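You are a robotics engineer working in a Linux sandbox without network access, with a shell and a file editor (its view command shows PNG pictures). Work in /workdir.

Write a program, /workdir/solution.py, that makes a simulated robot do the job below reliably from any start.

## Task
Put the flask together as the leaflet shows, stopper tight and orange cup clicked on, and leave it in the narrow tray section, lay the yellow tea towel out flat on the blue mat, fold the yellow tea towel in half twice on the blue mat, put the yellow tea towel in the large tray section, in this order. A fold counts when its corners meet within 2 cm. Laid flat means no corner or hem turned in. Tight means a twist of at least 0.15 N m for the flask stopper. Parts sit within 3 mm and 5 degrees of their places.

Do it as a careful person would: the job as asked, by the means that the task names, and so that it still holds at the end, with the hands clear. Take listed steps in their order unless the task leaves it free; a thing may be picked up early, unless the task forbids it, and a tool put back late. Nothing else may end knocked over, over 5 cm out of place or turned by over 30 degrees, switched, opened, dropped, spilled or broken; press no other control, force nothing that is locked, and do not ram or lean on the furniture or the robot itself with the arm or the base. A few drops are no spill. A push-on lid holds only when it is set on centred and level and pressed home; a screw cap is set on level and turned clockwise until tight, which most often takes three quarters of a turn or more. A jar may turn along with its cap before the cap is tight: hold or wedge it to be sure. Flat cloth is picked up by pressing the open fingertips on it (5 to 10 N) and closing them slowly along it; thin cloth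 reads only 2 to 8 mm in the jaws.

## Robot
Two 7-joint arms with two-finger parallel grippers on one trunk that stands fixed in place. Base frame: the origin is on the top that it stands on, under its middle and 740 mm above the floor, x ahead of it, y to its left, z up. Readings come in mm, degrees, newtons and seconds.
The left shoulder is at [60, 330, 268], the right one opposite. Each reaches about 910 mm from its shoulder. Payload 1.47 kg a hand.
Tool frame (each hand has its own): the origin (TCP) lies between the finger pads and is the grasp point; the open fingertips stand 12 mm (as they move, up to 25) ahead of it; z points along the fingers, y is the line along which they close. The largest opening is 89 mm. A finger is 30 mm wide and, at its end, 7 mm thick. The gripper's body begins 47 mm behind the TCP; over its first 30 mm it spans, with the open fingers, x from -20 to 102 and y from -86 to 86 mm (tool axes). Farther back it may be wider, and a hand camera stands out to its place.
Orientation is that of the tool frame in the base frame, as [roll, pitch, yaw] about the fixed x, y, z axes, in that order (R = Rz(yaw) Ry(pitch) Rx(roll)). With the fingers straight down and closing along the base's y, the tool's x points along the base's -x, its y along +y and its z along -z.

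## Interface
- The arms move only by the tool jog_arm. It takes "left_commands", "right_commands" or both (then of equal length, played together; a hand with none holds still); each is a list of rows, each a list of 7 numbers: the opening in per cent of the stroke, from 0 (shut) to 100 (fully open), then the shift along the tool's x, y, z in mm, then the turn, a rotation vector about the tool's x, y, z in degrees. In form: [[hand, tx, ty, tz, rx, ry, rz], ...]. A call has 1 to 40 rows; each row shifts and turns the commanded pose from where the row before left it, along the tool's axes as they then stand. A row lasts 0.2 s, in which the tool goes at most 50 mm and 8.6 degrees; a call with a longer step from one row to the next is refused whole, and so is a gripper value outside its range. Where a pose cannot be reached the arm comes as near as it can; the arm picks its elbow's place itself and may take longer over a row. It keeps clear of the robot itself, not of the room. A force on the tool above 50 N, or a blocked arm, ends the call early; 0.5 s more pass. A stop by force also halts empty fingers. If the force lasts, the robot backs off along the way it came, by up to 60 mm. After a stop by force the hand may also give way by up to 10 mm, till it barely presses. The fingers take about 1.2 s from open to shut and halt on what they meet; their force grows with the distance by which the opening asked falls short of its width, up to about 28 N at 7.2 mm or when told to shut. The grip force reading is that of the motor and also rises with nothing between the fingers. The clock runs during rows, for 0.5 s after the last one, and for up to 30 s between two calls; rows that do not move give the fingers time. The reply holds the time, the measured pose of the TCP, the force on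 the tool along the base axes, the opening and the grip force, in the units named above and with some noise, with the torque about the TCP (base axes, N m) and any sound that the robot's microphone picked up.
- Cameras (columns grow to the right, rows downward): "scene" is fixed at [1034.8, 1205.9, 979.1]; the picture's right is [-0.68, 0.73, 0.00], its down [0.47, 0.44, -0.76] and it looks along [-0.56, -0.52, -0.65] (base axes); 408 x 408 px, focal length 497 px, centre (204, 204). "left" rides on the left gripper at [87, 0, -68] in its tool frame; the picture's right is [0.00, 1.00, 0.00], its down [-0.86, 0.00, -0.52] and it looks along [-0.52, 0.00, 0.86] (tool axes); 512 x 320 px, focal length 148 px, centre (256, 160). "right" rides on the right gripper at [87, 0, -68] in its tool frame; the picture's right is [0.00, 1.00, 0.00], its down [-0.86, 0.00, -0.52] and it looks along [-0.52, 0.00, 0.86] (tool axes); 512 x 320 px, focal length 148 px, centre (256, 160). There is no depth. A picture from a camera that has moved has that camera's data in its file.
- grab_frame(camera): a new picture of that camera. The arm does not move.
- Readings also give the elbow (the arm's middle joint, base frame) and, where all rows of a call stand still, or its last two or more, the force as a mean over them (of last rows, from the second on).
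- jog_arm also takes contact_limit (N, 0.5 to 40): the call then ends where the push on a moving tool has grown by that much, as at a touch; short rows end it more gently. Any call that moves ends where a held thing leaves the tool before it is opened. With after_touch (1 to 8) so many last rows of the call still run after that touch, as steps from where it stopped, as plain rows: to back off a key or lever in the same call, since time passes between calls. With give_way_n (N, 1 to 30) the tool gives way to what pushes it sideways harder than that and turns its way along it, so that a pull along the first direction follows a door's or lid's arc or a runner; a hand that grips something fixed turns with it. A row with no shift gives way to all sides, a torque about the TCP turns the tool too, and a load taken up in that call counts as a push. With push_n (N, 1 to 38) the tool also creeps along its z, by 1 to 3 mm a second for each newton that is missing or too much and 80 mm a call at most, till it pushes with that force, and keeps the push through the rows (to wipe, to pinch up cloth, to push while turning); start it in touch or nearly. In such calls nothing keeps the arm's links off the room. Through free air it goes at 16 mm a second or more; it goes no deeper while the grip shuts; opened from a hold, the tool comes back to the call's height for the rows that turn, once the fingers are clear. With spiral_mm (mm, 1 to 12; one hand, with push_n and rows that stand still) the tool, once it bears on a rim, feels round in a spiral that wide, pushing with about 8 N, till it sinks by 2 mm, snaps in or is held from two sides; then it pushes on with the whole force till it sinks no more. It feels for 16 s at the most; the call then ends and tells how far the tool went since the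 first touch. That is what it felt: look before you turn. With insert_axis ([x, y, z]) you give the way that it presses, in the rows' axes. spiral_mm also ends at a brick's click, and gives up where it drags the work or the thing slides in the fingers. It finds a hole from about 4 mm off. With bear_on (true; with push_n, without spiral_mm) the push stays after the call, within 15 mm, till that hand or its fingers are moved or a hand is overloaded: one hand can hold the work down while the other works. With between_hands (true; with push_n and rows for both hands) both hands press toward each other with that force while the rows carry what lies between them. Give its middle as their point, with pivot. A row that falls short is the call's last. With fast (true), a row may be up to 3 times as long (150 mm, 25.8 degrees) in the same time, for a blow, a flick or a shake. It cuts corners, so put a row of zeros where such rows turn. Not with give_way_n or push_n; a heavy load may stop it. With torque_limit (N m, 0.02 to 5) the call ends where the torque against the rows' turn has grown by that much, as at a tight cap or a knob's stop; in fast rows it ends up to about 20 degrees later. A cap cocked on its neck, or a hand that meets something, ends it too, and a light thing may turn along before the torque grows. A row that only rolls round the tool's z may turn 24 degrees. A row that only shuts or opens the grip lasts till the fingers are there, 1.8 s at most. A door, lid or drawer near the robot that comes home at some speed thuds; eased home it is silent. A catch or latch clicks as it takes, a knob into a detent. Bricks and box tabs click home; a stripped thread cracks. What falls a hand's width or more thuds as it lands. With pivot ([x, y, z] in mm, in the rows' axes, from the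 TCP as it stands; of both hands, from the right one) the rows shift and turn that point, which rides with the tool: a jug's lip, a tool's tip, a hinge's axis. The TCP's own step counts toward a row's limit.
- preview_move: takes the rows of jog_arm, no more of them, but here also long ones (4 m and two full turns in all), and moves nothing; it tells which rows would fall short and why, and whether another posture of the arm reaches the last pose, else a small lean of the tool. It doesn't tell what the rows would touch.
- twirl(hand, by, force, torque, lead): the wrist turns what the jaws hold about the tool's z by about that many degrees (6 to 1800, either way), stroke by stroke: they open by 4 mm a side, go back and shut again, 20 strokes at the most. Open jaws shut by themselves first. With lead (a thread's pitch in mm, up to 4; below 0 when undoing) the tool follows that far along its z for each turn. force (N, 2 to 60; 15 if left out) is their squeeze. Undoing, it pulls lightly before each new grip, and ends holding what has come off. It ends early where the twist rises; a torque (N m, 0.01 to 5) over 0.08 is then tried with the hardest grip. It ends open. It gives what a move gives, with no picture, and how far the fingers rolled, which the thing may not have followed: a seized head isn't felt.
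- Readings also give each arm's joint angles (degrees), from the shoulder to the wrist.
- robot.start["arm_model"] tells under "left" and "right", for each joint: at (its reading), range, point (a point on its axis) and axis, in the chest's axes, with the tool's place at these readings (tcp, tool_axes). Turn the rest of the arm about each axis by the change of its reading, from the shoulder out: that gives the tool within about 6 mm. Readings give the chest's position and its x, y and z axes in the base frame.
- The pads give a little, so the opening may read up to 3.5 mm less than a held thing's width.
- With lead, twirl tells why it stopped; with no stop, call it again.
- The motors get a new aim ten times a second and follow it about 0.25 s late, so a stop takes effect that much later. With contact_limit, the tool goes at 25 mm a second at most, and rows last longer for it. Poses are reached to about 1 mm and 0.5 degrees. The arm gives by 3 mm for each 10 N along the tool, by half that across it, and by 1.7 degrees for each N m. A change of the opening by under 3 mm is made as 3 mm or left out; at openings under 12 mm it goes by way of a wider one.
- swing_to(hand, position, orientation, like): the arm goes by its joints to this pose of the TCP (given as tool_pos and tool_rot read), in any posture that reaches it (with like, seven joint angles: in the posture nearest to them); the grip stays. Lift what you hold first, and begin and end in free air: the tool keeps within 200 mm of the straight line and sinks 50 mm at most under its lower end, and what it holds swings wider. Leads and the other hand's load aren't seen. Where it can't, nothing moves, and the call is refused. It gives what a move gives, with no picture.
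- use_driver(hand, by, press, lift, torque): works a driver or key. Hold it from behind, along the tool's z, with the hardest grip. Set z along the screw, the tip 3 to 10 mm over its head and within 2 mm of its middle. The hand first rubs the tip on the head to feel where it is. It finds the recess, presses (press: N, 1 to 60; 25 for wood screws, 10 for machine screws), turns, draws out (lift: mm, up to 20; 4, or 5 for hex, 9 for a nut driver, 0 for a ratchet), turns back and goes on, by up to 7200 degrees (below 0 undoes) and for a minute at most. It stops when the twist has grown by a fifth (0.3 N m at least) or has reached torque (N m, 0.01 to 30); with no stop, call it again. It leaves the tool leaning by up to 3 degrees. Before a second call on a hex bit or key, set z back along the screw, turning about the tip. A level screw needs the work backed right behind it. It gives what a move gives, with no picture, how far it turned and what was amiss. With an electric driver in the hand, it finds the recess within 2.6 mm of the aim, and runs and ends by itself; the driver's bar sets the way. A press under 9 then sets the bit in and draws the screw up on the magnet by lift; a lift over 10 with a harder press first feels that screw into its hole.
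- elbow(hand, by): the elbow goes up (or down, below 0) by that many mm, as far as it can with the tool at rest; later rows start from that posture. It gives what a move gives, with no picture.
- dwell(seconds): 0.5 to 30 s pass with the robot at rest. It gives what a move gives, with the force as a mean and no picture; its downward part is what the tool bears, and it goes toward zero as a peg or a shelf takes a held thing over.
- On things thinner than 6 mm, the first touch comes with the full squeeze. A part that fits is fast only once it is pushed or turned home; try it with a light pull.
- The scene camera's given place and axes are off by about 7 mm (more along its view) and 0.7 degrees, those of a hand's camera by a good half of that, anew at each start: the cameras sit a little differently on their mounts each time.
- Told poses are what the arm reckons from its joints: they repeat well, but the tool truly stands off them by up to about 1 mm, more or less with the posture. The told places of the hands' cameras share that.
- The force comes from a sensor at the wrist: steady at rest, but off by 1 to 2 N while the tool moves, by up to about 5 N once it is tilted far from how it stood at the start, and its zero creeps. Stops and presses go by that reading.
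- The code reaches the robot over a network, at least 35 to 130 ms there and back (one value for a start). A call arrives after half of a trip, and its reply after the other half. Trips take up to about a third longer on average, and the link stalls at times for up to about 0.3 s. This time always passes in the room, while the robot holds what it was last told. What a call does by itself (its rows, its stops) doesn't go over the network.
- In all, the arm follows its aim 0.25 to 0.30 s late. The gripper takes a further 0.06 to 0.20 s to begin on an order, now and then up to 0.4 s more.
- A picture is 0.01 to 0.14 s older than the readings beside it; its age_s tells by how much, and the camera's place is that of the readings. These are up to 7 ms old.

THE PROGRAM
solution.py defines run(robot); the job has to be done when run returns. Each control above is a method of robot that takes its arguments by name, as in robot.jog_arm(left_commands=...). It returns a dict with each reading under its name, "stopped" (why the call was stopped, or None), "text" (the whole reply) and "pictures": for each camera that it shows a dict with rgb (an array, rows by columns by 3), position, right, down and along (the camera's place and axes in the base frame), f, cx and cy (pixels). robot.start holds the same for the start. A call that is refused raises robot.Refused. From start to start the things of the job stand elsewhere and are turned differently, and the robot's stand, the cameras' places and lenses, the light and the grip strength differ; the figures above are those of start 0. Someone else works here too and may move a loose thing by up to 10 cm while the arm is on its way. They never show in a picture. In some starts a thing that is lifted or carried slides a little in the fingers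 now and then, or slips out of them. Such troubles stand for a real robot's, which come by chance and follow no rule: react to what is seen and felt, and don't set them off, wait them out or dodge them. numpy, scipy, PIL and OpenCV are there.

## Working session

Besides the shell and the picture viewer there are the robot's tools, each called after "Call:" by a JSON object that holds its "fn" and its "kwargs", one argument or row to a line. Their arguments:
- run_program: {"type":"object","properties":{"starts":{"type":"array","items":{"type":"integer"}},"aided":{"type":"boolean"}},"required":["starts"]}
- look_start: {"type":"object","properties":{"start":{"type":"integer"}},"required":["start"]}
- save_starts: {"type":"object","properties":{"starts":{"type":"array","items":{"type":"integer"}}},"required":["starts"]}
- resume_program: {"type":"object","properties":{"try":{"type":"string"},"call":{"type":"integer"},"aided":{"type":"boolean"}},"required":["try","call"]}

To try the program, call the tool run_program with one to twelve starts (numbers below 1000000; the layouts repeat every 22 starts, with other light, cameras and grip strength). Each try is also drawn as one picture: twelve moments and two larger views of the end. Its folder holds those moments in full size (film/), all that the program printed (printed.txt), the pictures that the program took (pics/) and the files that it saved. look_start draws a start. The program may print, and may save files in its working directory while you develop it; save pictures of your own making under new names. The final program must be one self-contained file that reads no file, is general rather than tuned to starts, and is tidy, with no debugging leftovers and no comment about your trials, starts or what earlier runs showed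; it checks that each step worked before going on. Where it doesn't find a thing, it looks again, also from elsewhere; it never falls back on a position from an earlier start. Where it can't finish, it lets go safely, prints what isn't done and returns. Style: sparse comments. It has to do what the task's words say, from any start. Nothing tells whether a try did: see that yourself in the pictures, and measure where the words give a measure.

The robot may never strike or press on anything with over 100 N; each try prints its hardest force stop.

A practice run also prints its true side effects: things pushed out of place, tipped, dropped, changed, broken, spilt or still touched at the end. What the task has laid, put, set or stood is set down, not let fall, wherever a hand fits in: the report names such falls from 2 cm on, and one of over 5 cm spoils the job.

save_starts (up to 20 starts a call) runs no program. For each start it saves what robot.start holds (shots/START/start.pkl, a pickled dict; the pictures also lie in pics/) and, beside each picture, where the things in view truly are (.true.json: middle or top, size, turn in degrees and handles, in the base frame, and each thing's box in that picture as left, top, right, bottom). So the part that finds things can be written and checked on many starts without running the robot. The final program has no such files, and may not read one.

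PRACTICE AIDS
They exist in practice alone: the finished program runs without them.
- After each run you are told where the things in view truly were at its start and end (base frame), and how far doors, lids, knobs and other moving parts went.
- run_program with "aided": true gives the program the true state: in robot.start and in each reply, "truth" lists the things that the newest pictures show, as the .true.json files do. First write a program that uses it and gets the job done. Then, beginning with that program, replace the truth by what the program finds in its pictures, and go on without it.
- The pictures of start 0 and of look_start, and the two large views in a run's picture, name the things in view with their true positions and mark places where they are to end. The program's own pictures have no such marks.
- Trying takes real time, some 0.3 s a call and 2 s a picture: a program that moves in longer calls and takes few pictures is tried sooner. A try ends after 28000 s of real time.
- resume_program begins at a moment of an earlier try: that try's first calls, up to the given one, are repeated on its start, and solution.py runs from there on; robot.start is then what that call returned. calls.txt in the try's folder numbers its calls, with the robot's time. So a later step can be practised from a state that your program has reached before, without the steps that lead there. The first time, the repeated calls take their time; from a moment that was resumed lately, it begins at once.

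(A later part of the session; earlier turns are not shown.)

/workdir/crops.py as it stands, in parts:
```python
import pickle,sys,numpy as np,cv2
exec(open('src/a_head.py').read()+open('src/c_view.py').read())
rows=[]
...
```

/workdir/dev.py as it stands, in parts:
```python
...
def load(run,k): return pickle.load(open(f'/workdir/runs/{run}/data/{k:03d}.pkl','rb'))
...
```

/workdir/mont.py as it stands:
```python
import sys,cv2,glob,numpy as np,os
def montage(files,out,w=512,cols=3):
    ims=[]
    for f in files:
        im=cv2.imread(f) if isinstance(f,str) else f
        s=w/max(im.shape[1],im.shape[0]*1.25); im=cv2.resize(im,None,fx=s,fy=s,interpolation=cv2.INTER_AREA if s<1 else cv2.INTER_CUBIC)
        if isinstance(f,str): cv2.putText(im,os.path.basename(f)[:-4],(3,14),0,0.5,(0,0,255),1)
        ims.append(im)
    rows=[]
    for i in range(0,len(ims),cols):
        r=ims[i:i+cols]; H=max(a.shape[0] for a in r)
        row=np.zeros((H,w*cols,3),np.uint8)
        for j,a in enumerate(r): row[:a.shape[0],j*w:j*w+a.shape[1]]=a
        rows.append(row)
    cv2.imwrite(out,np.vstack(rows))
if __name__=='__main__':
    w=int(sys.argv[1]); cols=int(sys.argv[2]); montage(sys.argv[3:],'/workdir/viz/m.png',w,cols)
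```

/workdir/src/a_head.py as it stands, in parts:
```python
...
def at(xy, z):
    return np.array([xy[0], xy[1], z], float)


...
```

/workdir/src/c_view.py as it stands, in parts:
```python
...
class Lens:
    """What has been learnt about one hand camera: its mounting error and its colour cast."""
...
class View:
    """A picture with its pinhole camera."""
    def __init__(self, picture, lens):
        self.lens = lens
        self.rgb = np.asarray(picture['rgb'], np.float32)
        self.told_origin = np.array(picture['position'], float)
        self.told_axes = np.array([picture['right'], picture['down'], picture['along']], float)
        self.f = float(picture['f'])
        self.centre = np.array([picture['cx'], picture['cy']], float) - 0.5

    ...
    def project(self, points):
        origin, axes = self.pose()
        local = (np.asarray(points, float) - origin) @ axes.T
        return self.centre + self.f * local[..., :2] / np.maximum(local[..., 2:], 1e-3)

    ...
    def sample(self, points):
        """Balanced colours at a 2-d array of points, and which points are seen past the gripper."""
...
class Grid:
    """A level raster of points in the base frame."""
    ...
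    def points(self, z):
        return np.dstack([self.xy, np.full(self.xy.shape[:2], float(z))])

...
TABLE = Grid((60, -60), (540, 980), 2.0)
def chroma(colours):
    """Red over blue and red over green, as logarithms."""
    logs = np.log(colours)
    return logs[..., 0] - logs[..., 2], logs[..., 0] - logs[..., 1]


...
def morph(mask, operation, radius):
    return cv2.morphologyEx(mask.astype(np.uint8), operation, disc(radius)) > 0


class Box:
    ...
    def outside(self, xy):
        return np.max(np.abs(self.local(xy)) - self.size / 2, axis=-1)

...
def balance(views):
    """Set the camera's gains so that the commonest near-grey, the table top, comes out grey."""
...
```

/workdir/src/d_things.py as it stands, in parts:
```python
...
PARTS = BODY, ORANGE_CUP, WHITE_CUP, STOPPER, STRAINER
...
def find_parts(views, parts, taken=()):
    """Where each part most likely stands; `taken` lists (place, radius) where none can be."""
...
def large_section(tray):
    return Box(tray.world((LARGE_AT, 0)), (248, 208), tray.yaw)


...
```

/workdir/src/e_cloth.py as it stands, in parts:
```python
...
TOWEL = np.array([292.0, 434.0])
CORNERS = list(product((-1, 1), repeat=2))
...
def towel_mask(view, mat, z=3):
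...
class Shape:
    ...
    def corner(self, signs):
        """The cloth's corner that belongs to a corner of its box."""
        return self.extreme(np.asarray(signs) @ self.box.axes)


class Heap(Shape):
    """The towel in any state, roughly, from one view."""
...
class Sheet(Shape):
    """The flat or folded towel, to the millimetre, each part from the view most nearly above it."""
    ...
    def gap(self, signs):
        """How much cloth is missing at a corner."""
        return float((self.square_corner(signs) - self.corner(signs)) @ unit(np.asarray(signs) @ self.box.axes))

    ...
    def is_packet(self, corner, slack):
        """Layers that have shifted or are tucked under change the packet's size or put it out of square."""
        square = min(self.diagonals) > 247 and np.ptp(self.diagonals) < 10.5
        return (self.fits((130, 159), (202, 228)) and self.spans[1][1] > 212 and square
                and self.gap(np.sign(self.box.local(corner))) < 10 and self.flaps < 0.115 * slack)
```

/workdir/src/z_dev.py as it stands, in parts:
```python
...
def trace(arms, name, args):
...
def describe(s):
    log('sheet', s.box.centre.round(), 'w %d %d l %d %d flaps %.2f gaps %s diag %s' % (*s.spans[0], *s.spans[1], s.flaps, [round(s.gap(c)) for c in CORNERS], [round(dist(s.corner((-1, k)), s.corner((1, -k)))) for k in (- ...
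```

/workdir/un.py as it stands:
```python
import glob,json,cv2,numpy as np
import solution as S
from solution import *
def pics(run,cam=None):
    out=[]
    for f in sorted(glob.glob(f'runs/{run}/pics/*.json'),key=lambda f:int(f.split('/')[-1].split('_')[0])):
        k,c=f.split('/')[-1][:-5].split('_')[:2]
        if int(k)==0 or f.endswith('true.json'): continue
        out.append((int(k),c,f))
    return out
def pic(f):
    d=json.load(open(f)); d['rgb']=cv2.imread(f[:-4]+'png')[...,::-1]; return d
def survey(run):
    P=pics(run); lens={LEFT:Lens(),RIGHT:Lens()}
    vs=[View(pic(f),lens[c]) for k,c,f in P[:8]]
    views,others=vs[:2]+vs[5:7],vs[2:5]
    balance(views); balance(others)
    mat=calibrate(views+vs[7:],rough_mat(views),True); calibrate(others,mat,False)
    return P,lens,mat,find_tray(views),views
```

View /workdir/viz/m.png

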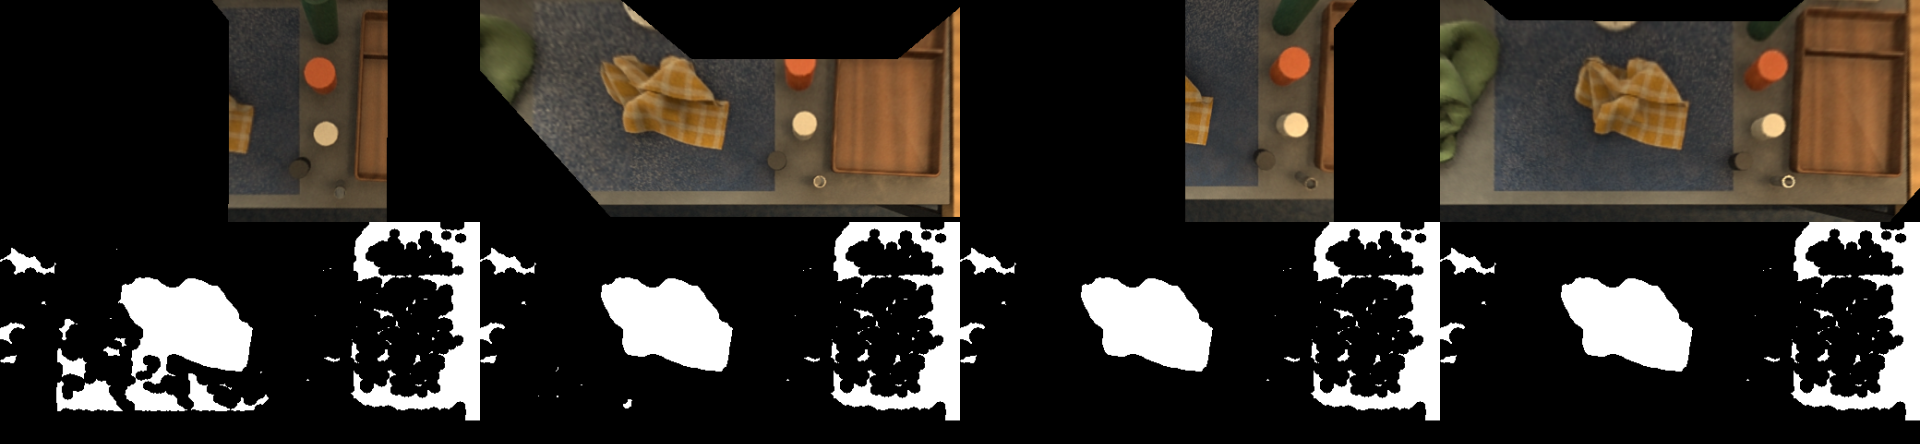

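```bash
cd /workdir; cat > t_bal.py <<'E'
from un import *
import pickle,os
def surveys():
    for d in sorted(glob.glob('runs/0[56]*_start*')):
        run=d[5:]
        if run[:3]=='065':
            P=pics(run); yield run,[(c,pic(f)) for k,c,f in P[:7]]
        elif run[:3] in('064','063','062','061','060') and os.path.exists(d+'/data/008.pkl') and 'calib' in open(d+'/trace.txt').read():
            yield run,[(x['camera'],x['picture']) for x in (pickle.load(open(f'{d}/data/{k:03d}.pkl','rb')) for k in range(1,8))]
def modes(views):
    tints=[]
    for view in views:
        colours, seen = view.sample(TABLE.points(0))
        tints.append(np.dstack(chroma(cv2.blur(colours, (5, 5))))[seen])
    counts, warm, red = np.histogram2d(*np.concatenate(tints).T, bins=60, range=[(-0.3, 0.3)] * 2)
    c=ndimage.gaussian_filter(counts,1.5)
    pk=np.argwhere((c==ndimage.maximum_filter(c,7))&(c>0.12*c.max()))
    return sorted([(int(c[i,j]),round(warm[i],2).item(),round(red[j],2).item()) for i,j in pk],reverse=True)[:3]
if __name__=='__main__':
  for run,ps in surveys():
    lens={LEFT:Lens(),RIGHT:Lens()}; vs=[View(p,lens[c]) for c,p in ps]
    print(run[-3:],modes(vs[:2]+vs[5:7]),'|',modes(vs[2:5]))
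E
python3 t_bal.py | tr -d ' '
```

```text
t81[(2439,-0.01,0.01),(536,-0.3,-0.08),(452,-0.23,-0.06)]|[(1450,-0.03,-0.02),(692,0.18,-0.16),(435,-0.3,-0.1)]
t82[(1325,0.04,0.0),(846,-0.3,-0.1),(335,0.23,-0.14)]|[(1203,-0.01,-0.03),(560,0.2,-0.17),(413,-0.3,-0.12)]
t83[(2686,0.04,0.02),(697,-0.3,-0.08),(447,-0.2,-0.05)]|[(1452,0.04,0.02),(653,0.25,-0.12),(445,-0.25,-0.07)]
t84[(2801,-0.01,-0.03),(524,0.29,0.14),(475,-0.23,-0.09)]|[(1426,0.01,-0.01),(638,0.22,-0.15),(452,-0.3,-0.11)]
t85[(2132,0.09,0.04),(1049,-0.29,-0.09),(501,-0.11,-0.02)]|[(1183,0.03,0.0),(554,-0.3,-0.11),(273,0.25,-0.13)]
t86[(2745,0.02,0.0),(714,-0.3,-0.1),(466,-0.18,-0.06)]|[(1537,0.0,-0.01),(637,0.21,-0.14),(462,-0.3,-0.1)]
t87[(2773,0.08,0.06),(1070,-0.3,-0.06),(486,-0.13,0.0)]|[(1469,-0.03,-0.01),(725,0.18,-0.14),(440,-0.3,-0.09)]
t88[(2185,0.04,0.0),(681,-0.3,-0.11),(429,-0.19,-0.07)]|[(1284,0.02,0.0),(575,0.25,-0.14),(482,-0.3,-0.1)]
t89[(2494,0.05,0.01),(940,-0.3,-0.1),(476,-0.14,-0.04)]|[(1263,-0.01,-0.02),(521,-0.3,-0.11),(270,0.2,-0.15)]
t90[(2823,-0.05,-0.04),(457,-0.29,-0.11),(350,0.15,-0.18)]|[(1472,-0.1,-0.06),(617,0.1,-0.2),(321,-0.3,-0.11)]
t91[(2742,-0.05,-0.02),(425,-0.26,-0.08)]|[(1387,0.0,0.01),(630,0.21,-0.12),(501,-0.3,-0.08)]
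t92[(3391,-0.12,-0.09),(641,0.21,0.09)]|[(1567,-0.07,-0.05),(602,0.13,-0.18),(310,-0.3,-0.12)]
100[(1067,-0.02,-0.03),(577,-0.3,-0.12)]|[(814,-0.02,-0.04),(504,-0.3,-0.13),(190,0.2,-0.18)]
101[(2785,-0.07,-0.04),(499,-0.29,-0.1)]|[(1503,-0.12,-0.07),(572,0.08,-0.21),(318,-0.3,-0.11)]
102[(2254,0.05,0.02),(1052,-0.3,-0.09),(491,-0.16,-0.04)]|[(1241,0.03,0.01),(670,0.25,-0.13),(464,-0.25,-0.08)]
103[(1340,0.1,0.04),(1090,-0.3,-0.1),(385,0.27,-0.12)]|[(1006,0.07,0.03),(660,0.29,-0.1),(570,-0.3,-0.09)]
104[(1146,0.14,0.05),(933,-0.26,-0.09),(769,0.05,0.01)]|[(857,-0.02,-0.04),(471,-0.3,-0.12),(344,-0.14,-0.05)]
t93[(2042,0.04,0.03),(784,-0.3,-0.08),(408,-0.18,-0.04)]|[(1196,0.0,0.0),(536,0.21,-0.14),(435,-0.3,-0.09)]
t94[(1184,0.07,0.03),(850,-0.3,-0.09),(683,-0.02,-0.01)]|[(797,0.01,0.0),(495,-0.26,-0.08),(379,-0.12,-0.02)]
t95[(2092,-0.12,-0.06),(526,0.29,0.16),(285,-0.3,-0.11)]|[(1038,-0.13,-0.05),(299,0.07,-0.2),(176,-0.3,-0.1)]
t96[(1588,0.1,0.05),(1003,-0.27,-0.07),(205,0.29,-0.07)]|[(1108,0.08,0.05),(586,-0.3,-0.08),(338,0.29,-0.08)]
t97[(1022,-0.01,-0.02),(614,-0.3,-0.11),(214,0.14,-0.18)]|[(899,-0.03,-0.02),(432,-0.3,-0.1),(363,0.18,-0.15)]
t98[(2472,0.08,0.01),(1088,-0.3,-0.11),(469,-0.13,-0.05)]|[(1135,0.1,0.03),(749,-0.3,-0.1)]
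t99[(1621,-0.1,-0.06),(349,-0.3,-0.12),(284,0.09,-0.21)]|[(1077,-0.16,-0.1),(432,0.02,-0.25),(158,-0.3,-0.13)]
105[(2142,0.04,0.0),(814,-0.3,-0.11),(439,-0.18,-0.06)]|[(1237,-0.02,-0.03),(525,0.2,-0.16),(433,-0.3,-0.11)]
106[(2380,0.01,0.0),(762,-0.3,-0.1),(530,-0.19,-0.06)]|[(1174,0.07,0.02),(691,0.29,-0.12),(473,-0.3,-0.1)]
107[(2171,0.13,0.08),(981,-0.25,-0.05),(508,-0.09,0.01)]|[(1051,0.08,0.04),(671,-0.3,-0.09),(313,0.29,-0.1)]
108[(1423,-0.04,-0.03),(483,-0.3,-0.11),(305,0.17,-0.16)]|[(981,-0.07,-0.04),(435,0.15,-0.18),(297,-0.27,-0.1)]
109[(1678,0.11,0.06),(911,-0.3,-0.07),(600,-0.13,-0.01)]|[(1113,-0.02,-0.04),(437,0.18,-0.18),(369,-0.3,-0.13)]
110[(1471,0.05,0.02),(822,-0.3,-0.09),(239,0.26,-0.11)]|[(1115,-0.01,0.01),(478,-0.3,-0.08),(422,0.2,-0.13)]
111[(2161,-0.14,-0.09)]|[(1065,-0.08,-0.04),(375,-0.3,-0.1),(300,0.13,-0.18)]
112[(2801,-0.05,-0.01),(462,-0.26,-0.08),(339,0.15,-0.15)]|[(1463,0.02,0.0),(609,0.22,-0.13),(511,-0.3,-0.1)]
113[(1749,-0.04,-0.02),(513,-0.3,-0.1)]|[(1055,-0.06,-0.03),(369,0.13,-0.17),(321,-0.3,-0.1)]
114[(3016,-0.06,-0.03),(523,-0.3,-0.1)]|[(1393,-0.08,-0.05),(554,0.12,-0.18),(306,-0.3,-0.11)]
115[(1225,0.04,0.0),(963,-0.3,-0.11),(603,-0.17,-0.06)]|[(1203,0.04,-0.02),(481,0.26,-0.14),(462,-0.3,-0.13)]
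116[(2450,0.0,0.0),(574,-0.3,-0.09),(436,0.2,-0.14)]|[(1457,0.0,0.0),(673,0.21,-0.14),(532,-0.3,-0.09)]
117[(2408,-0.05,-0.04),(436,-0.26,-0.11)]|[(1240,0.01,-0.02),(567,-0.3,-0.11),(308,0.21,-0.15)]
118[(1781,0.09,0.04),(1076,-0.3,-0.09),(293,0.26,-0.12)]|[(936,-0.03,-0.02),(480,0.19,-0.16),(427,-0.3,-0.1)]
119[(2555,0.0,0.0),(572,-0.3,-0.09),(448,-0.21,-0.06)]|[(1377,-0.09,-0.05),(561,0.12,-0.19),(406,-0.3,-0.11)]
120[(1350,0.0,0.0),(600,-0.22,-0.07)]|[(780,-0.09,-0.04),(296,-0.3,-0.1),(214,0.09,-0.18)]
121[(2552,0.06,0.01),(983,-0.3,-0.1),(476,-0.15,-0.05)]|[(1509,0.0,-0.02),(668,0.21,-0.16),(490,-0.3,-0.11)]
122[(2500,-0.08,-0.03),(495,-0.3,-0.09)]|[(1248,-0.07,-0.03),(347,-0.3,-0.09),(294,0.13,-0.17)]
123[(2927,0.02,0.02),(677,-0.3,-0.08),(474,-0.2,-0.04)]|[(1581,-0.06,-0.03),(561,0.15,-0.17),(387,-0.3,-0.1)]
124[(1611,-0.1,-0.05),(378,0.1,-0.19),(329,-0.3,-0.1)]|[(1169,-0.04,-0.01),(576,0.17,-0.15),(401,-0.3,-0.08)]
125[(1671,0.06,0.02),(808,-0.3,-0.1),(338,0.25,-0.13)]|[(1113,0.02,-0.01),(543,-0.3,-0.11),(537,0.23,-0.15)]
126[(996,-0.26,-0.04),(955,0.21,0.13),(463,0.04,0.05)]|[(825,-0.08,-0.03),(312,-0.2,-0.05),(298,-0.3,-0.09)]
127[(1090,0.07,0.01),(666,-0.3,-0.11),(647,-0.04,-0.03)]|[(748,0.06,0.04),(415,-0.18,-0.03),(368,-0.29,-0.07)]
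128[(3004,-0.03,-0.02),(496,-0.25,-0.09),(377,0.17,-0.16)]|[(1478,-0.05,-0.03),(645,0.15,-0.17),(422,-0.25,-0.09)]
```

```bash
cd /workdir; python3 - <<'E'
s=open('src/c_view.py').read()
s=s.replace("""    counts, warm, red = np.histogram2d(*np.concatenate(tints).T, bins=60, range=[(-0.3, 0.3)] * 2)
""","""    tints = np.concatenate(tints)
    tints = tints[tints[:, 0] > np.percentile(tints[:, 0], 25)]     # the bluest are the mat's
    counts, warm, red = np.histogram2d(*tints.T, bins=60, range=[(-0.3, 0.3)] * 2)
""")
open('src/c_view.py','w').write(s)
E
python3 fin.py; cat > t_bal2.py <<'E'
from t_bal import *
for run,ps in surveys():
    lens={LEFT:Lens(),RIGHT:Lens()}; vs=[View(p,lens[c]) for c,p in ps]
    for name,v in (('L',vs[:2]+vs[5:7]),('R',vs[2:5])):
        m=modes(v)[0]; balance(v); g=np.log(v[0].lens.gain); w,r=g[2]-g[0]-.005,g[1]-g[0]-.005
        if abs(w-m[1])>0.012 or abs(r-m[2])>0.012: print(run,name,m,round(w,2),round(r,2))
E
python3 t_bal2.py; python3 - <<'E'
from un import *
from mont import montage
P,lens,mat,tray,views=survey('065_start126')
print(mat.centre,mat.size,mat.yaw,tray.centre,tray.yaw,lens[LEFT].mount.round(1),lens[RIGHT].mount.round(1))
print({p.name:xy.round() for p,xy in find_parts(views,PARTS).items()})
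ims=[]
for v in (views[1],views[3],View(pic(P[3][2]),lens[RIGHT])):
    c,s=v.sample(TABLE.points(0)); im=np.clip(c*s[...,None]*1.3,0,255).astype(np.uint8)[...,::-1].copy()
    m=towel_mask(v,mat); im[m&~morph(m,cv2.MORPH_ERODE,1)]=(0,0,255); ims.append(im)
montage(ims,'viz/m.png',600,3)
E
```

```text
1623 lines
065_start126 L (996, -0.26, -0.04) 0.21 0.13
[266.97519705 327.39789135] [407.9382993  516.17321227] -0.23548814885867092 [267.35716688 824.29995886] -3.7996593828148 [-5.   1.8 -1.5 -0.   0.6  0.2] [ 1.1  4.6 -0.  -0.4  0.3  0.2]
{'flask body': array([117., 645.]), 'orange cup': array([226., 640.]), 'white cup': array([339., 649.]), 'stopper': array([409., 595.]), 'strainer': array([450., 676.])}
```

View /workdir/viz/m.png

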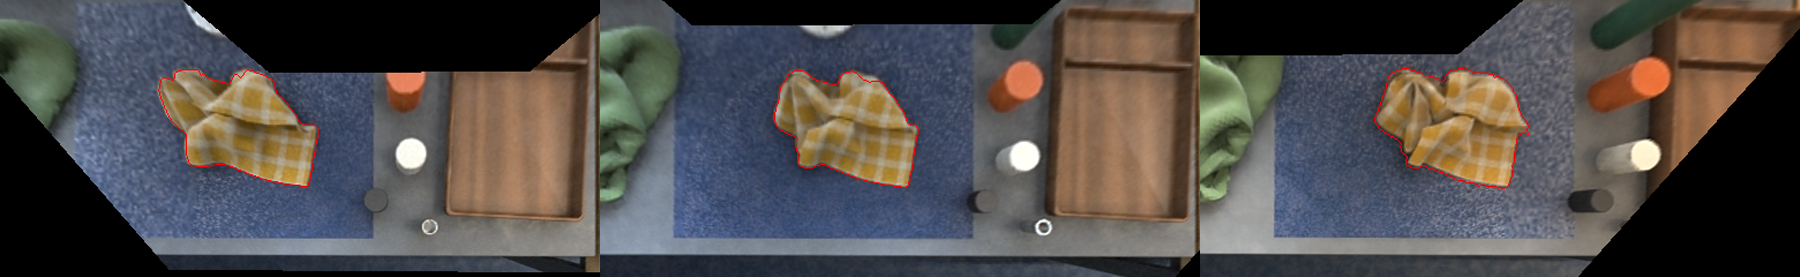

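```bash
cd /workdir; cat > t_sheet.py <<'E'
import sys
from un import *
from mont import montage
run=sys.argv[1]; a,b=int(sys.argv[2]),int(sys.argv[3]); W=int(sys.argv[4]); C=int(sys.argv[5])
P,lens,mat,tray,views=survey(run)
ims=[]
for k,c,f in P:
    if not a<=k<=b: continue
    d=pic(f)
    if len(sys.argv)>6 and d['position'][2]<340: continue
    v=View(d,lens[c]); G=Grid((80,0),(560,950),2.0); col,s=v.sample(G.points(3))
    im=np.clip(col*s[...,None]*1.3,0,255).astype(np.uint8)[...,::-1].copy()
    cv2.putText(im,f'{k}{c[0]}',(5,30),0,1,(255,255,255),2); ims.append(im)
print(len(ims)); montage(ims,'viz/m.png',W,C)
E
python3 t_sheet.py 065_start121 200 1300 280 7 hi
```

```text
50
```

View /workdir/viz/m.png

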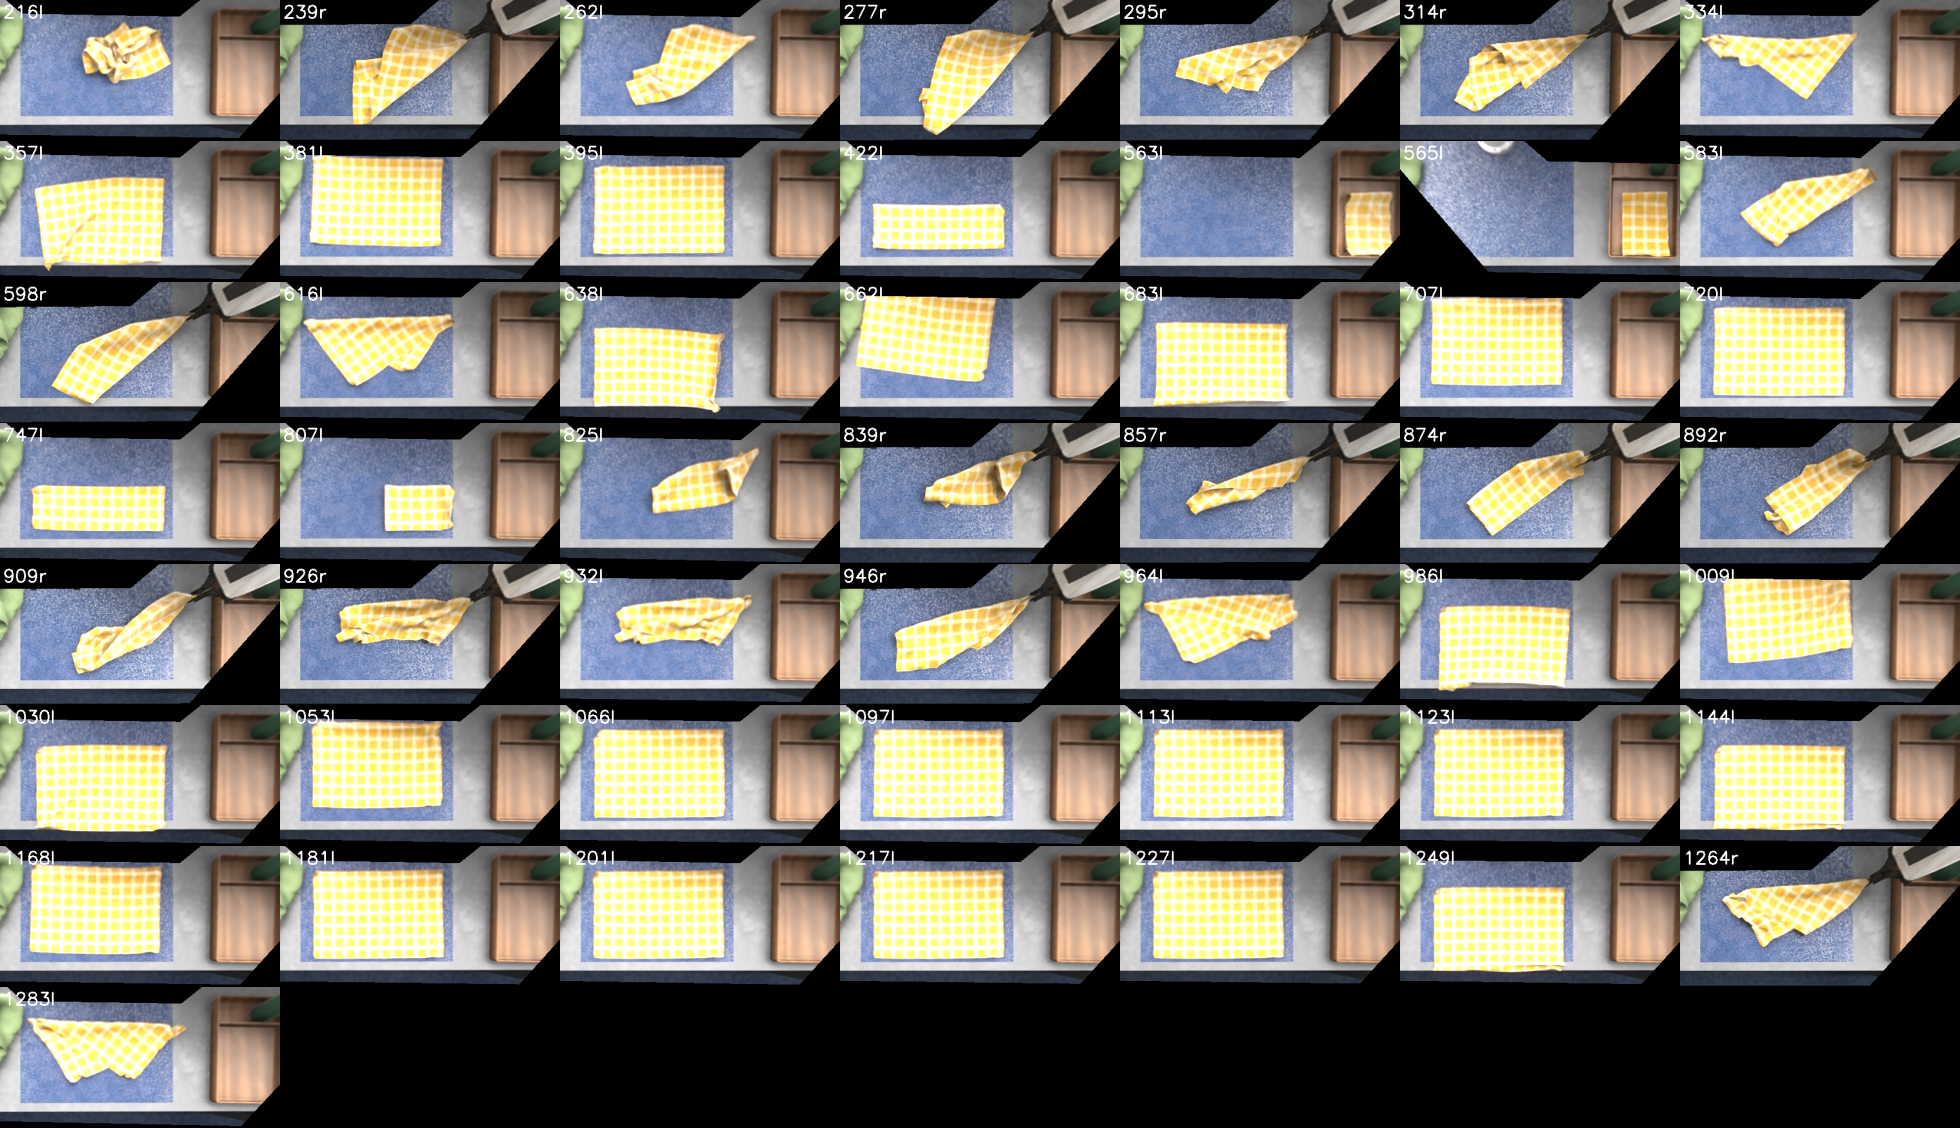

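```bash
cd /workdir; cat > t_ex.py <<'E'
import sys
from un import *
from mont import montage
ims=[]
for run in sys.argv[1:]:
  P,lens,mat,tray,views=survey('065_start'+run)
  for k,c,f in P:
    d=pic(f)
    if c!=LEFT or k<200 or abs(d['position'][2]-238)>4: continue
    v=View(d,lens[c]); intray=d['position'][1]>tray.centre[1]-120; z=13 if intray else 8
    try: s=Sheet([v],Heap(v,mat,z).box,z)
    except Trouble: print(run,k,'none'); continue
    sg=(1,-1) if intray else (1,1)
    print(run,k,'tray' if intray else 'mat','w %d %d l %d %d flaps %.2f gaps %s diag %s' % (*s.spans[0], *s.spans[1], s.flaps, [round(s.gap(c)) for c in CORNERS], np.round(s.diagonals)),s.is_packet(s.box.corner(sg),7), round(large_section(tray).outside(s.outline).max()) if intray else '')
    G=Grid(s.box.centre-135,s.box.centre+135,1.0); col,se=v.sample(G.points(z))
    im=np.clip(col*se[...,None]*230/np.percentile(col[...,0],97),0,255).astype(np.uint8)[...,::-1].copy()
    cv2.putText(im,f'{run}:{k}',(5,16),0,.6,(255,255,255),2); ims.append(im)
montage(ims[-28:],'viz/m.png',280,7)
E
python3 t_ex.py 121 125
```

```text
121 459 mat w 144 151 l 204 229 flaps 1.46 gaps [4, -3, -1, -1] diag [261. 259.] False 
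121 478 mat w 147 152 l 216 229 flaps 0.37 gaps [3, 1, -1, 1] diag [262. 265.] False 
121 489 mat w 147 152 l 217 227 flaps 0.34 gaps [3, 3, -1, 1] diag [261. 263.] True 
121 496 mat w 147 151 l 214 227 flaps 0.31 gaps [4, 2, -1, 0] diag [259. 264.] True 
121 531 tray w 150 161 l 212 222 flaps 0.32 gaps [1, 2, 5, 0] diag [263. 258.] False -1
121 550 tray w 148 159 l 211 219 flaps 0.24 gaps [2, 2, -1, -8] diag [268. 257.] False 6
121 561 tray w 148 159 l 210 220 flaps 0.29 gaps [2, 1, -2, -9] diag [266. 260.] False 6
121 775 mat w 145 155 l 219 234 flaps 0.27 gaps [2, 8, 0, 11] diag [259. 266.] False 
121 794 mat w 145 155 l 222 237 flaps 0.27 gaps [1, 8, 1, 11] diag [261. 266.] False 
121 805 mat w 145 156 l 222 237 flaps 0.27 gaps [-1, 7, 1, 11] diag [262. 267.] False 
121 1517 mat w 142 157 l 222 238 flaps 0.48 gaps [2, 6, 0, 6] diag [267. 270.] False 
121 1536 mat w 144 155 l 222 232 flaps 0.28 gaps [-1, 1, 0, 6] diag [265. 267.] False 
121 1547 mat w 146 156 l 223 234 flaps 0.28 gaps [0, 1, 0, 5] diag [267. 268.] False 
121 1783 mat w 146 155 l 222 229 flaps 0.25 gaps [-1, 5, 1, 3] diag [263. 266.] False 
121 1801 mat w 143 155 l 224 236 flaps 0.26 gaps [0, 2, 0, 4] diag [264. 273.] False 
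121 1812 mat w 145 156 l 226 236 flaps 0.27 gaps [0, 4, 0, 5] diag [266. 274.] False 
125 581 mat w 145 151 l 215 218 flaps 0.24 gaps [-2, -1, 2, 2] diag [258. 261.] True 
125 588 mat w 145 152 l 214 218 flaps 0.24 gaps [-1, -3, 2, 2] diag [258. 261.] True 
125 624 tray w 150 153 l 215 219 flaps 0.26 gaps [2, 0, 5, 4] diag [257. 257.] True -13
```

View /workdir/viz/m.png

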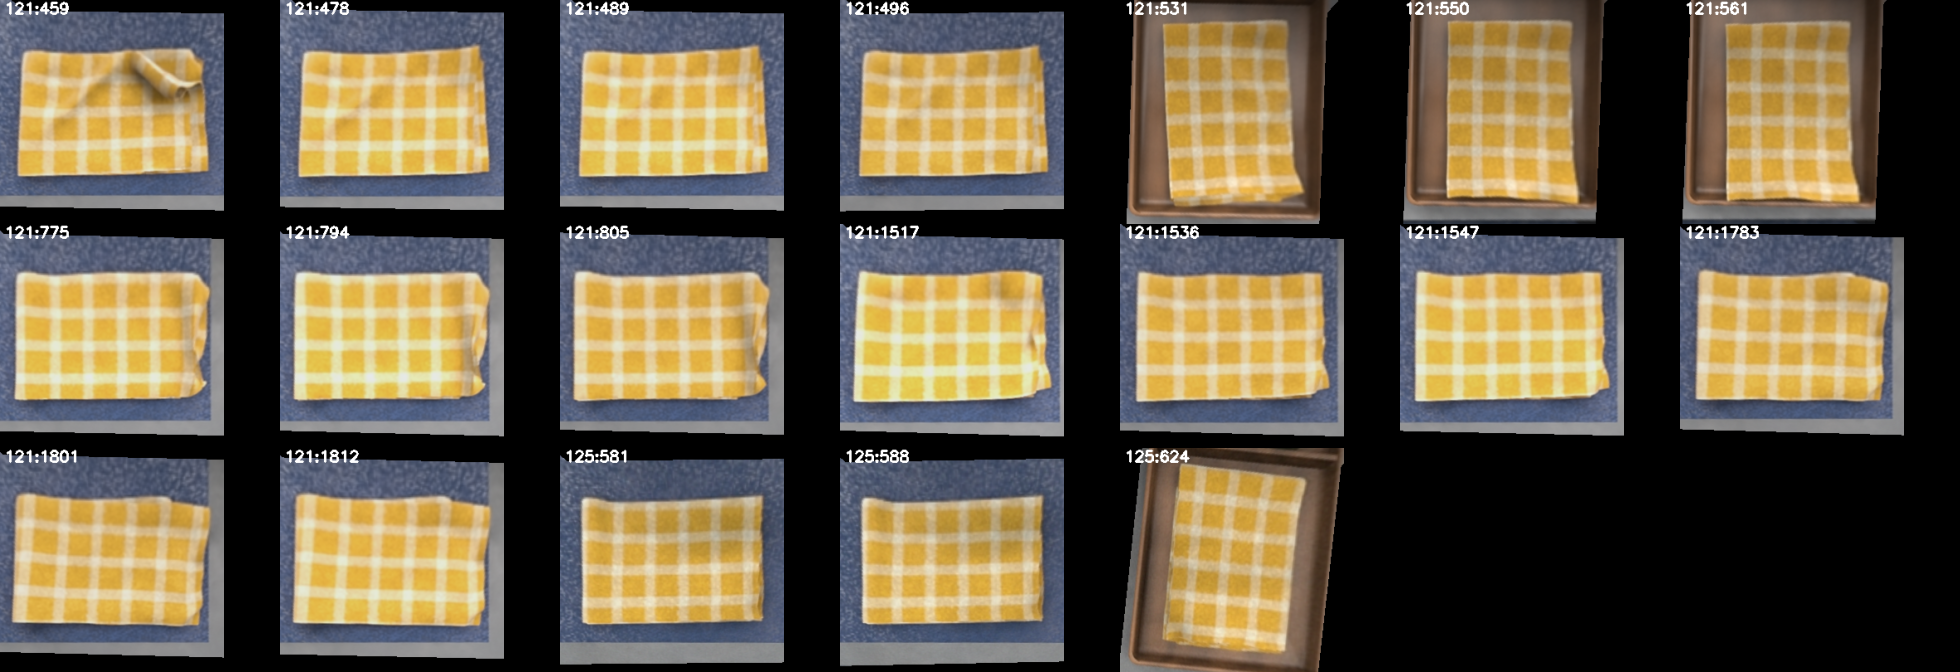

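```bash
cd /workdir; cat > t_lim.py <<'E'
import glob,re,sys,numpy as np
R=[]
for d in sorted(glob.glob('runs/05[5-9]_start*')+glob.glob('runs/06[0-4]_start*')):
    try: L=open(d+'/trace.txt').read().split('\n')
    except: continue
    stage=last=None; prev=None
    for l in L:
        if l.startswith('  PIC'): pic=l.split()[1]
        if l.startswith('STAGE'): stage=l.split()[1]; n=0; intray=False
        if l.startswith('note fold'): intray=True; n=0
        if l.startswith('   TOWEL'): last=l
        m=re.search(r'w (\d+) (\d+) l (\d+) (\d+) flaps ([\d.]+) gaps \[(.*?)\] diag \[(.*?)\]',l)
        if m and l.startswith('sheet') and last and (stage=='fold2' or stage=='stow' and intray):
            n+=1
            if n==1: continue
            mm=max(map(int,re.search(r"d \[(.*)\]",last).group(1).split(',')))
            g=list(map(int,m.group(6).split(','))); dg=list(map(int,m.group(7).split(',')))
            R.append((d[5:8]+'_'+d.split('start')[1],pic,stage,mm,*map(float,m.groups()[:5]),g[3] if stage=='fold2' else g[2],min(dg),abs(dg[0]-dg[1])))
def why(r):
    _,_,st,mm,w0,w1,l0,l1,fl,g,d0,dd=r
    return [k for k,b in dict(w0=w0<130,w1=w1>=159,l0=l0<202,l1=l1>=228,short=l1<212,fl=fl>0.8,g=g>=10,d0=d0<=247,dd=dd>10).items() if b]
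for st in 'fold2','stow':
    A=[r for r in R if r[2]==st]
    acc=[r[3] for r in A if not why(r)]
    print(st,len(A),'accepted',len(acc),'bad',sorted(a for a in acc if a>20))
    for k,i in (('w0',4),('w1',5),('l0',6),('l1',7),('short',7),('fl',8),('g',9),('d0',10),('dd',11)):
        print('  only',k,sorted((r[i],r[3]) for r in A if why(r)==[k]))
    print('  two',[(why(r),r[3]) for r in A if len(why(r))==2])
E
python3 t_lim.py | tr -d " '"
```

```text
fold2102accepted60bad[31,35]
onlyw0[]
onlyw1[]
onlyl0[]
onlyl1[(228.0,15),(228.0,21),(229.0,23),(229.0,25),(231.0,22),(233.0,25),(233.0,25),(237.0,23)]
onlyshort[]
onlyfl[(1.05,16),(1.2,15),(1.39,39),(2.14,11),(2.24,20),(3.58,19)]
onlyg[]
onlyd0[]
onlydd[(11,22),(12,23)]
two[([w1,l1],24),([l1,dd],29),([l1,fl],33),([l1,fl],30),([l1,dd],30),([l0,fl],15),([w0,fl],26)]
stow50accepted22bad[28]
onlyw0[]
onlyw1[(160.0,177),(161.0,17),(161.0,18),(162.0,18)]
onlyl0[(189.0,12),(191.0,12),(201.0,13)]
onlyl1[(229.0,15),(229.0,17),(231.0,20)]
onlyshort[]
onlyfl[(1.13,21),(1.87,30)]
onlyg[]
onlyd0[]
onlydd[]
two[([short,d0],136),([l0,l1],11),([w1,l1],12),([w1,dd],176),([w1,dd],177)]
```

```bash
cd /workdir; cat > t_off.py <<'E'
import glob,re,ast,numpy as np
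R=[]
for d in sorted(glob.glob('runs/06[1-4]_start*')):
    try: L=open(d+'/trace.txt').read().split('\n')
    except: continue
    stage=None; cur=None; rnd=0
    for l in L:
        if l.startswith('STAGE'):
            if cur and cur['s']: R.append(cur)
            stage=l.split()[1]; cur=None
            if stage=='fold2': rnd+=1; cur=dict(run=d[5:8]+'_'+d.split('start')[1],rnd=rnd,top=np.argsort(C[:,1]),s=[],w=[])
        if l.startswith('   TOWEL'): C=np.array(ast.literal_eval(l[9:l.index(']]')+2]),float)
        if cur and l.startswith('pinch'): cur['w'].append(float(re.search(r'\]\), ([\d.]+)',l).group(1)))
        if cur and l.startswith('sheet'): cur['s'].append(C)
    if cur and cur['s']: R.append(cur)
S=[]
for r in R:
    if len(r['s'])<2: continue
    t,b=r['top'][:2],r['top'][2:]; C=r['s'][1]; o=C[t,:2]-C[b,:2].mean(0)
    S.append((C,t,r['rnd'],r['w'][-1]))
    print(r['run'],r['rnd'],r['w'],'dy',sorted(o[:,1].round().astype(int).tolist()),'dx',sorted(o[:,0].round().astype(int).tolist()),end=' || ')
print()
for dy in (2,0,-2,-4,-6,-8):
  for dx in (0,3):
    mm=[]
    for C,t,_,_ in S:
        D=C[:,:2].copy(); D[t]+=(dx,dy); mm.append(max(np.linalg.norm(a-b) for a in D for b in D))
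    mm=np.array(mm); print(dy,dx,len(mm),round(mm.clip(0,30).mean(),1),(mm>20).sum(),(mm>16).sum())
E
python3 t_off.py | tr -d "'" | sed 's/, /,/g'
```

```text
061_81 1 [8.7] dy [-12,0] dx [-1,0] || 061_82 1 [6.5] dy [-6,-1] dx [2,4] || 061_82 2 [3.1] dy [-34,12] dx [-12,-4] || 061_82 3 [6.5] dy [-5,2] dx [-3,-1] || 061_83 1 [7.6] dy [-3,3] dx [-8,-6] || 061_83 2 [9.2] dy [-236,-4] dx [-4,40] || 061_83 3 [6.4] dy [-4,4] dx [-7,-3] || 061_84 1 [8.4] dy [-238,-4] dx [-6,48] || 061_85 1 [5.6] dy [-3,-3] dx [-2,0] || 061_85 2 [4.0] dy [-8,9] dx [-4,-4] || 061_86 1 [6.5] dy [-4,4] dx [-2,1] || 061_86 2 [2.8] dy [-228,12] dx [-21,23] || 061_86 3 [6.5] dy [-3,2] dx [-4,1] || 061_87 1 [4.8] dy [0,2] dx [-2,0] || 061_87 2 [2.4] dy [-12,6] dx [-3,6] || 061_88 1 [5.9] dy [-6,-1] dx [3,5] || 061_88 2 [8.6] dy [-179,58] dx [-2,36] || 061_88 3 [10.9] dy [-197,20] dx [-14,18] || 061_89 1 [5.1] dy [-2,1] dx [-4,0] || 061_90 1 [6.0] dy [-4,4] dx [-2,-1] || 061_90 2 [4.0] dy [-20,3] dx [-2,2] || 061_90 3 [8.8] dy [-10,-1] dx [-2,-2] || 061_91 1 [6.1] dy [-5,-3] dx [-1,2] || 061_91 2 [2.9] dy [-3,9] dx [2,4] || 061_92 1 [2.9] dy [-4,12] dx [-14,-4] || 061_92 2 [8.1] dy [0,0] dx [-7,-2] || 063_100 1 [6.5] dy [-9,2] dx [-15,0] || 063_100 2 [7.8] dy [0,2] dx [-7,1] || 063_102 1 [3.8,11.2,12.2] dy [-193,-5] dx [-8,66] || 063_102 2 [11.2,9.9,9.9] dy [12,18] dx [-6,12] || 063_103 1 [2.8,3.2,3.2] dy [4,8] dx [-2,0] || 063_103 2 [3.6,9.2,9.7] dy [-16,-1] dx [-11,0] || 063_104 1 [6.0] dy [-2,2] dx [-3,-2] || 063_104 2 [3.2,2.8,3.9] dy [-1,6] dx [-13,-8] || 063_93 1 [10.4,4.0,4.0] dy [-6,0] dx [-3,-3] || 063_93 2 [4.8] dy [0,6] dx [-2,0] || 063_94 1 [5.5] dy [-4,2] dx [-4,-2] || 063_94 2 [1.9,2.9,2.9] dy [-8,10] dx [-10,-2] || 063_94 3 [2.9,1.9,1.7] dy [-224,-21] dx [-5,53] || 063_95 1 [7.7] dy [0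,8] dx [-4,-2] || 063_95 2 [3.2,4.5] dy [-18,3] dx [-4,0] || 063_96 1 [9.9,8.3] dy [-224,-2] dx [-7,55] || 063_96 2 [10.2,10.9,11.2] dy [-146,-2] dx [12,28] || 063_97 1 [5.1] dy [-2,-2] dx [0,0] || 063_97 2 [8.5,7.5] dy [-152,70] dx [-6,32] || 063_98 1 [6.4] dy [-6,4] dx [-3,-2] || 063_99 1 [3.1,8.8,9.1] dy [-26,-4] dx [0,8] || 063_99 2 [3.1,3.1,3.5] dy [-8,0] dx [2,5] || 064_105 1 [6.7] dy [-6,1] dx [4,4] || 064_105 2 [4.9] dy [4,6] dx [-5,-3] || 064_106 1 [6.1] dy [0,4] dx [-2,-2] || 064_106 2 [3.1] dy [-6,4] dx [-5,-3] || 064_107 1 [7.6] dy [-2,4] dx [-2,0] || 064_107 2 [3.2] dy [5,20] dx [2,6] || 064_108 1 [6.5] dy [0,4] dx [-2,-2] || 064_108 2 [3.6] dy [-10,4] dx [-16,-6] || 064_108 3 [4.0] dy [2,20] dx [-6,-6] || 064_111 1 [2.9] dy [4,12] dx [-7,-6] || 064_111 2 [3.2] dy [-6,14] dx [-17,-6] || 064_112 1 [4.1] dy [-2,10] dx [-4,-2] || 064_112 2 [3.3] dy [-7,4] dx [-7,-5] || 064_112 3 [3.3] dy [-10,22] dx [-6,2] || 064_113 1 [6.4] dy [-8,0] dx [-2,-2] || 064_114 1 [4.8] dy [-4,7] dx [-2,-2] || 064_114 2 [3.6] dy [-1,11] dx [-9,-9] || 064_114 3 [5.6] dy [-12,-1] dx [-14,0] || 064_115 1 [4.0] dy [-4,11] dx [-3,-1] || 064_115 2 [3.1] dy [6,13] dx [-12,-3] || 
2 0 68 15.8 20 30
2 3 68 15.7 19 28
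0 0 68 15.6 20 28
0 3 68 15.4 20 27
-2 0 68 15.9 22 27
-2 3 68 15.6 20 27
-4 0 68 16.4 22 28
-4 3 68 16.2 19 28
-6 0 68 17.3 21 30
-6 3 68 17.1 22 30
-8 0 68 18.4 23 33
-8 3 68 18.2 23 35
```

```bash
cd /workdir; sed -n 55,82p runs/065_start127/calls.txt | tr '\n' ';'; python3 - <<'E'
from un import *
from mont import montage
P,lens,mat,tray,views=survey('065_start127')
ims=[]
for k,c,f in P:
    if k<67: continue
    d=pic(f); v=View(d,lens[c]); print(k,d['position'])
    xy=np.array([427,286.]) if k>70 else np.array([414,673.])
    u=v.project(at(xy,12)).astype(int); im=np.pad(d['rgb'],((200,200),(200,200),(0,0)))[u[1]+160:u[1]+240,u[0]+160:u[0]+240,::-1]
    if im.shape[:2]==(80,80): ims.append(np.ascontiguousarray(im))
montage(ims,'viz/m.png',330,4)
E
```

```text
55 93.9 s swing_to;56 93.9 s grab_frame;57 96.0 s swing_to;58 97.4 s jog_arm;59 99.4 s jog_arm;60 100.8 s jog_arm;61 101.9 s jog_arm;62 106.5 s jog_arm;63 108.1 s jog_arm;64 109.5 s jog_arm;65 111.5 s jog_arm;66 112.3 s jog_arm;67 113.6 s swing_to;68 115.0 s jog_arm;69 115.0 s grab_frame;70 116.4 s jog_arm;71 119.8 s swing_to;72 119.9 s grab_frame;73 122.4 s swing_to;74 122.5 s grab_frame;75 125.0 s swing_to;76 125.1 s grab_frame;77 128.3 s swing_to;78 128.4 s grab_frame;79 130.0 s jog_arm;80 132.4 s jog_arm;81 133.6 s jog_arm;82 136.0 s jog_arm;67 [472.5, 610.4, 199.7]
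70 [352.5, 734.8, 199.1]
86 [472.8, 611.5, 199.4]
90 [329.2, 686.0, 328.0]
92 [436.5, 620.4, 327.2]
94 [329.1, 513.7, 307.9]
97 [430.4, 380.1, 428.1]
```

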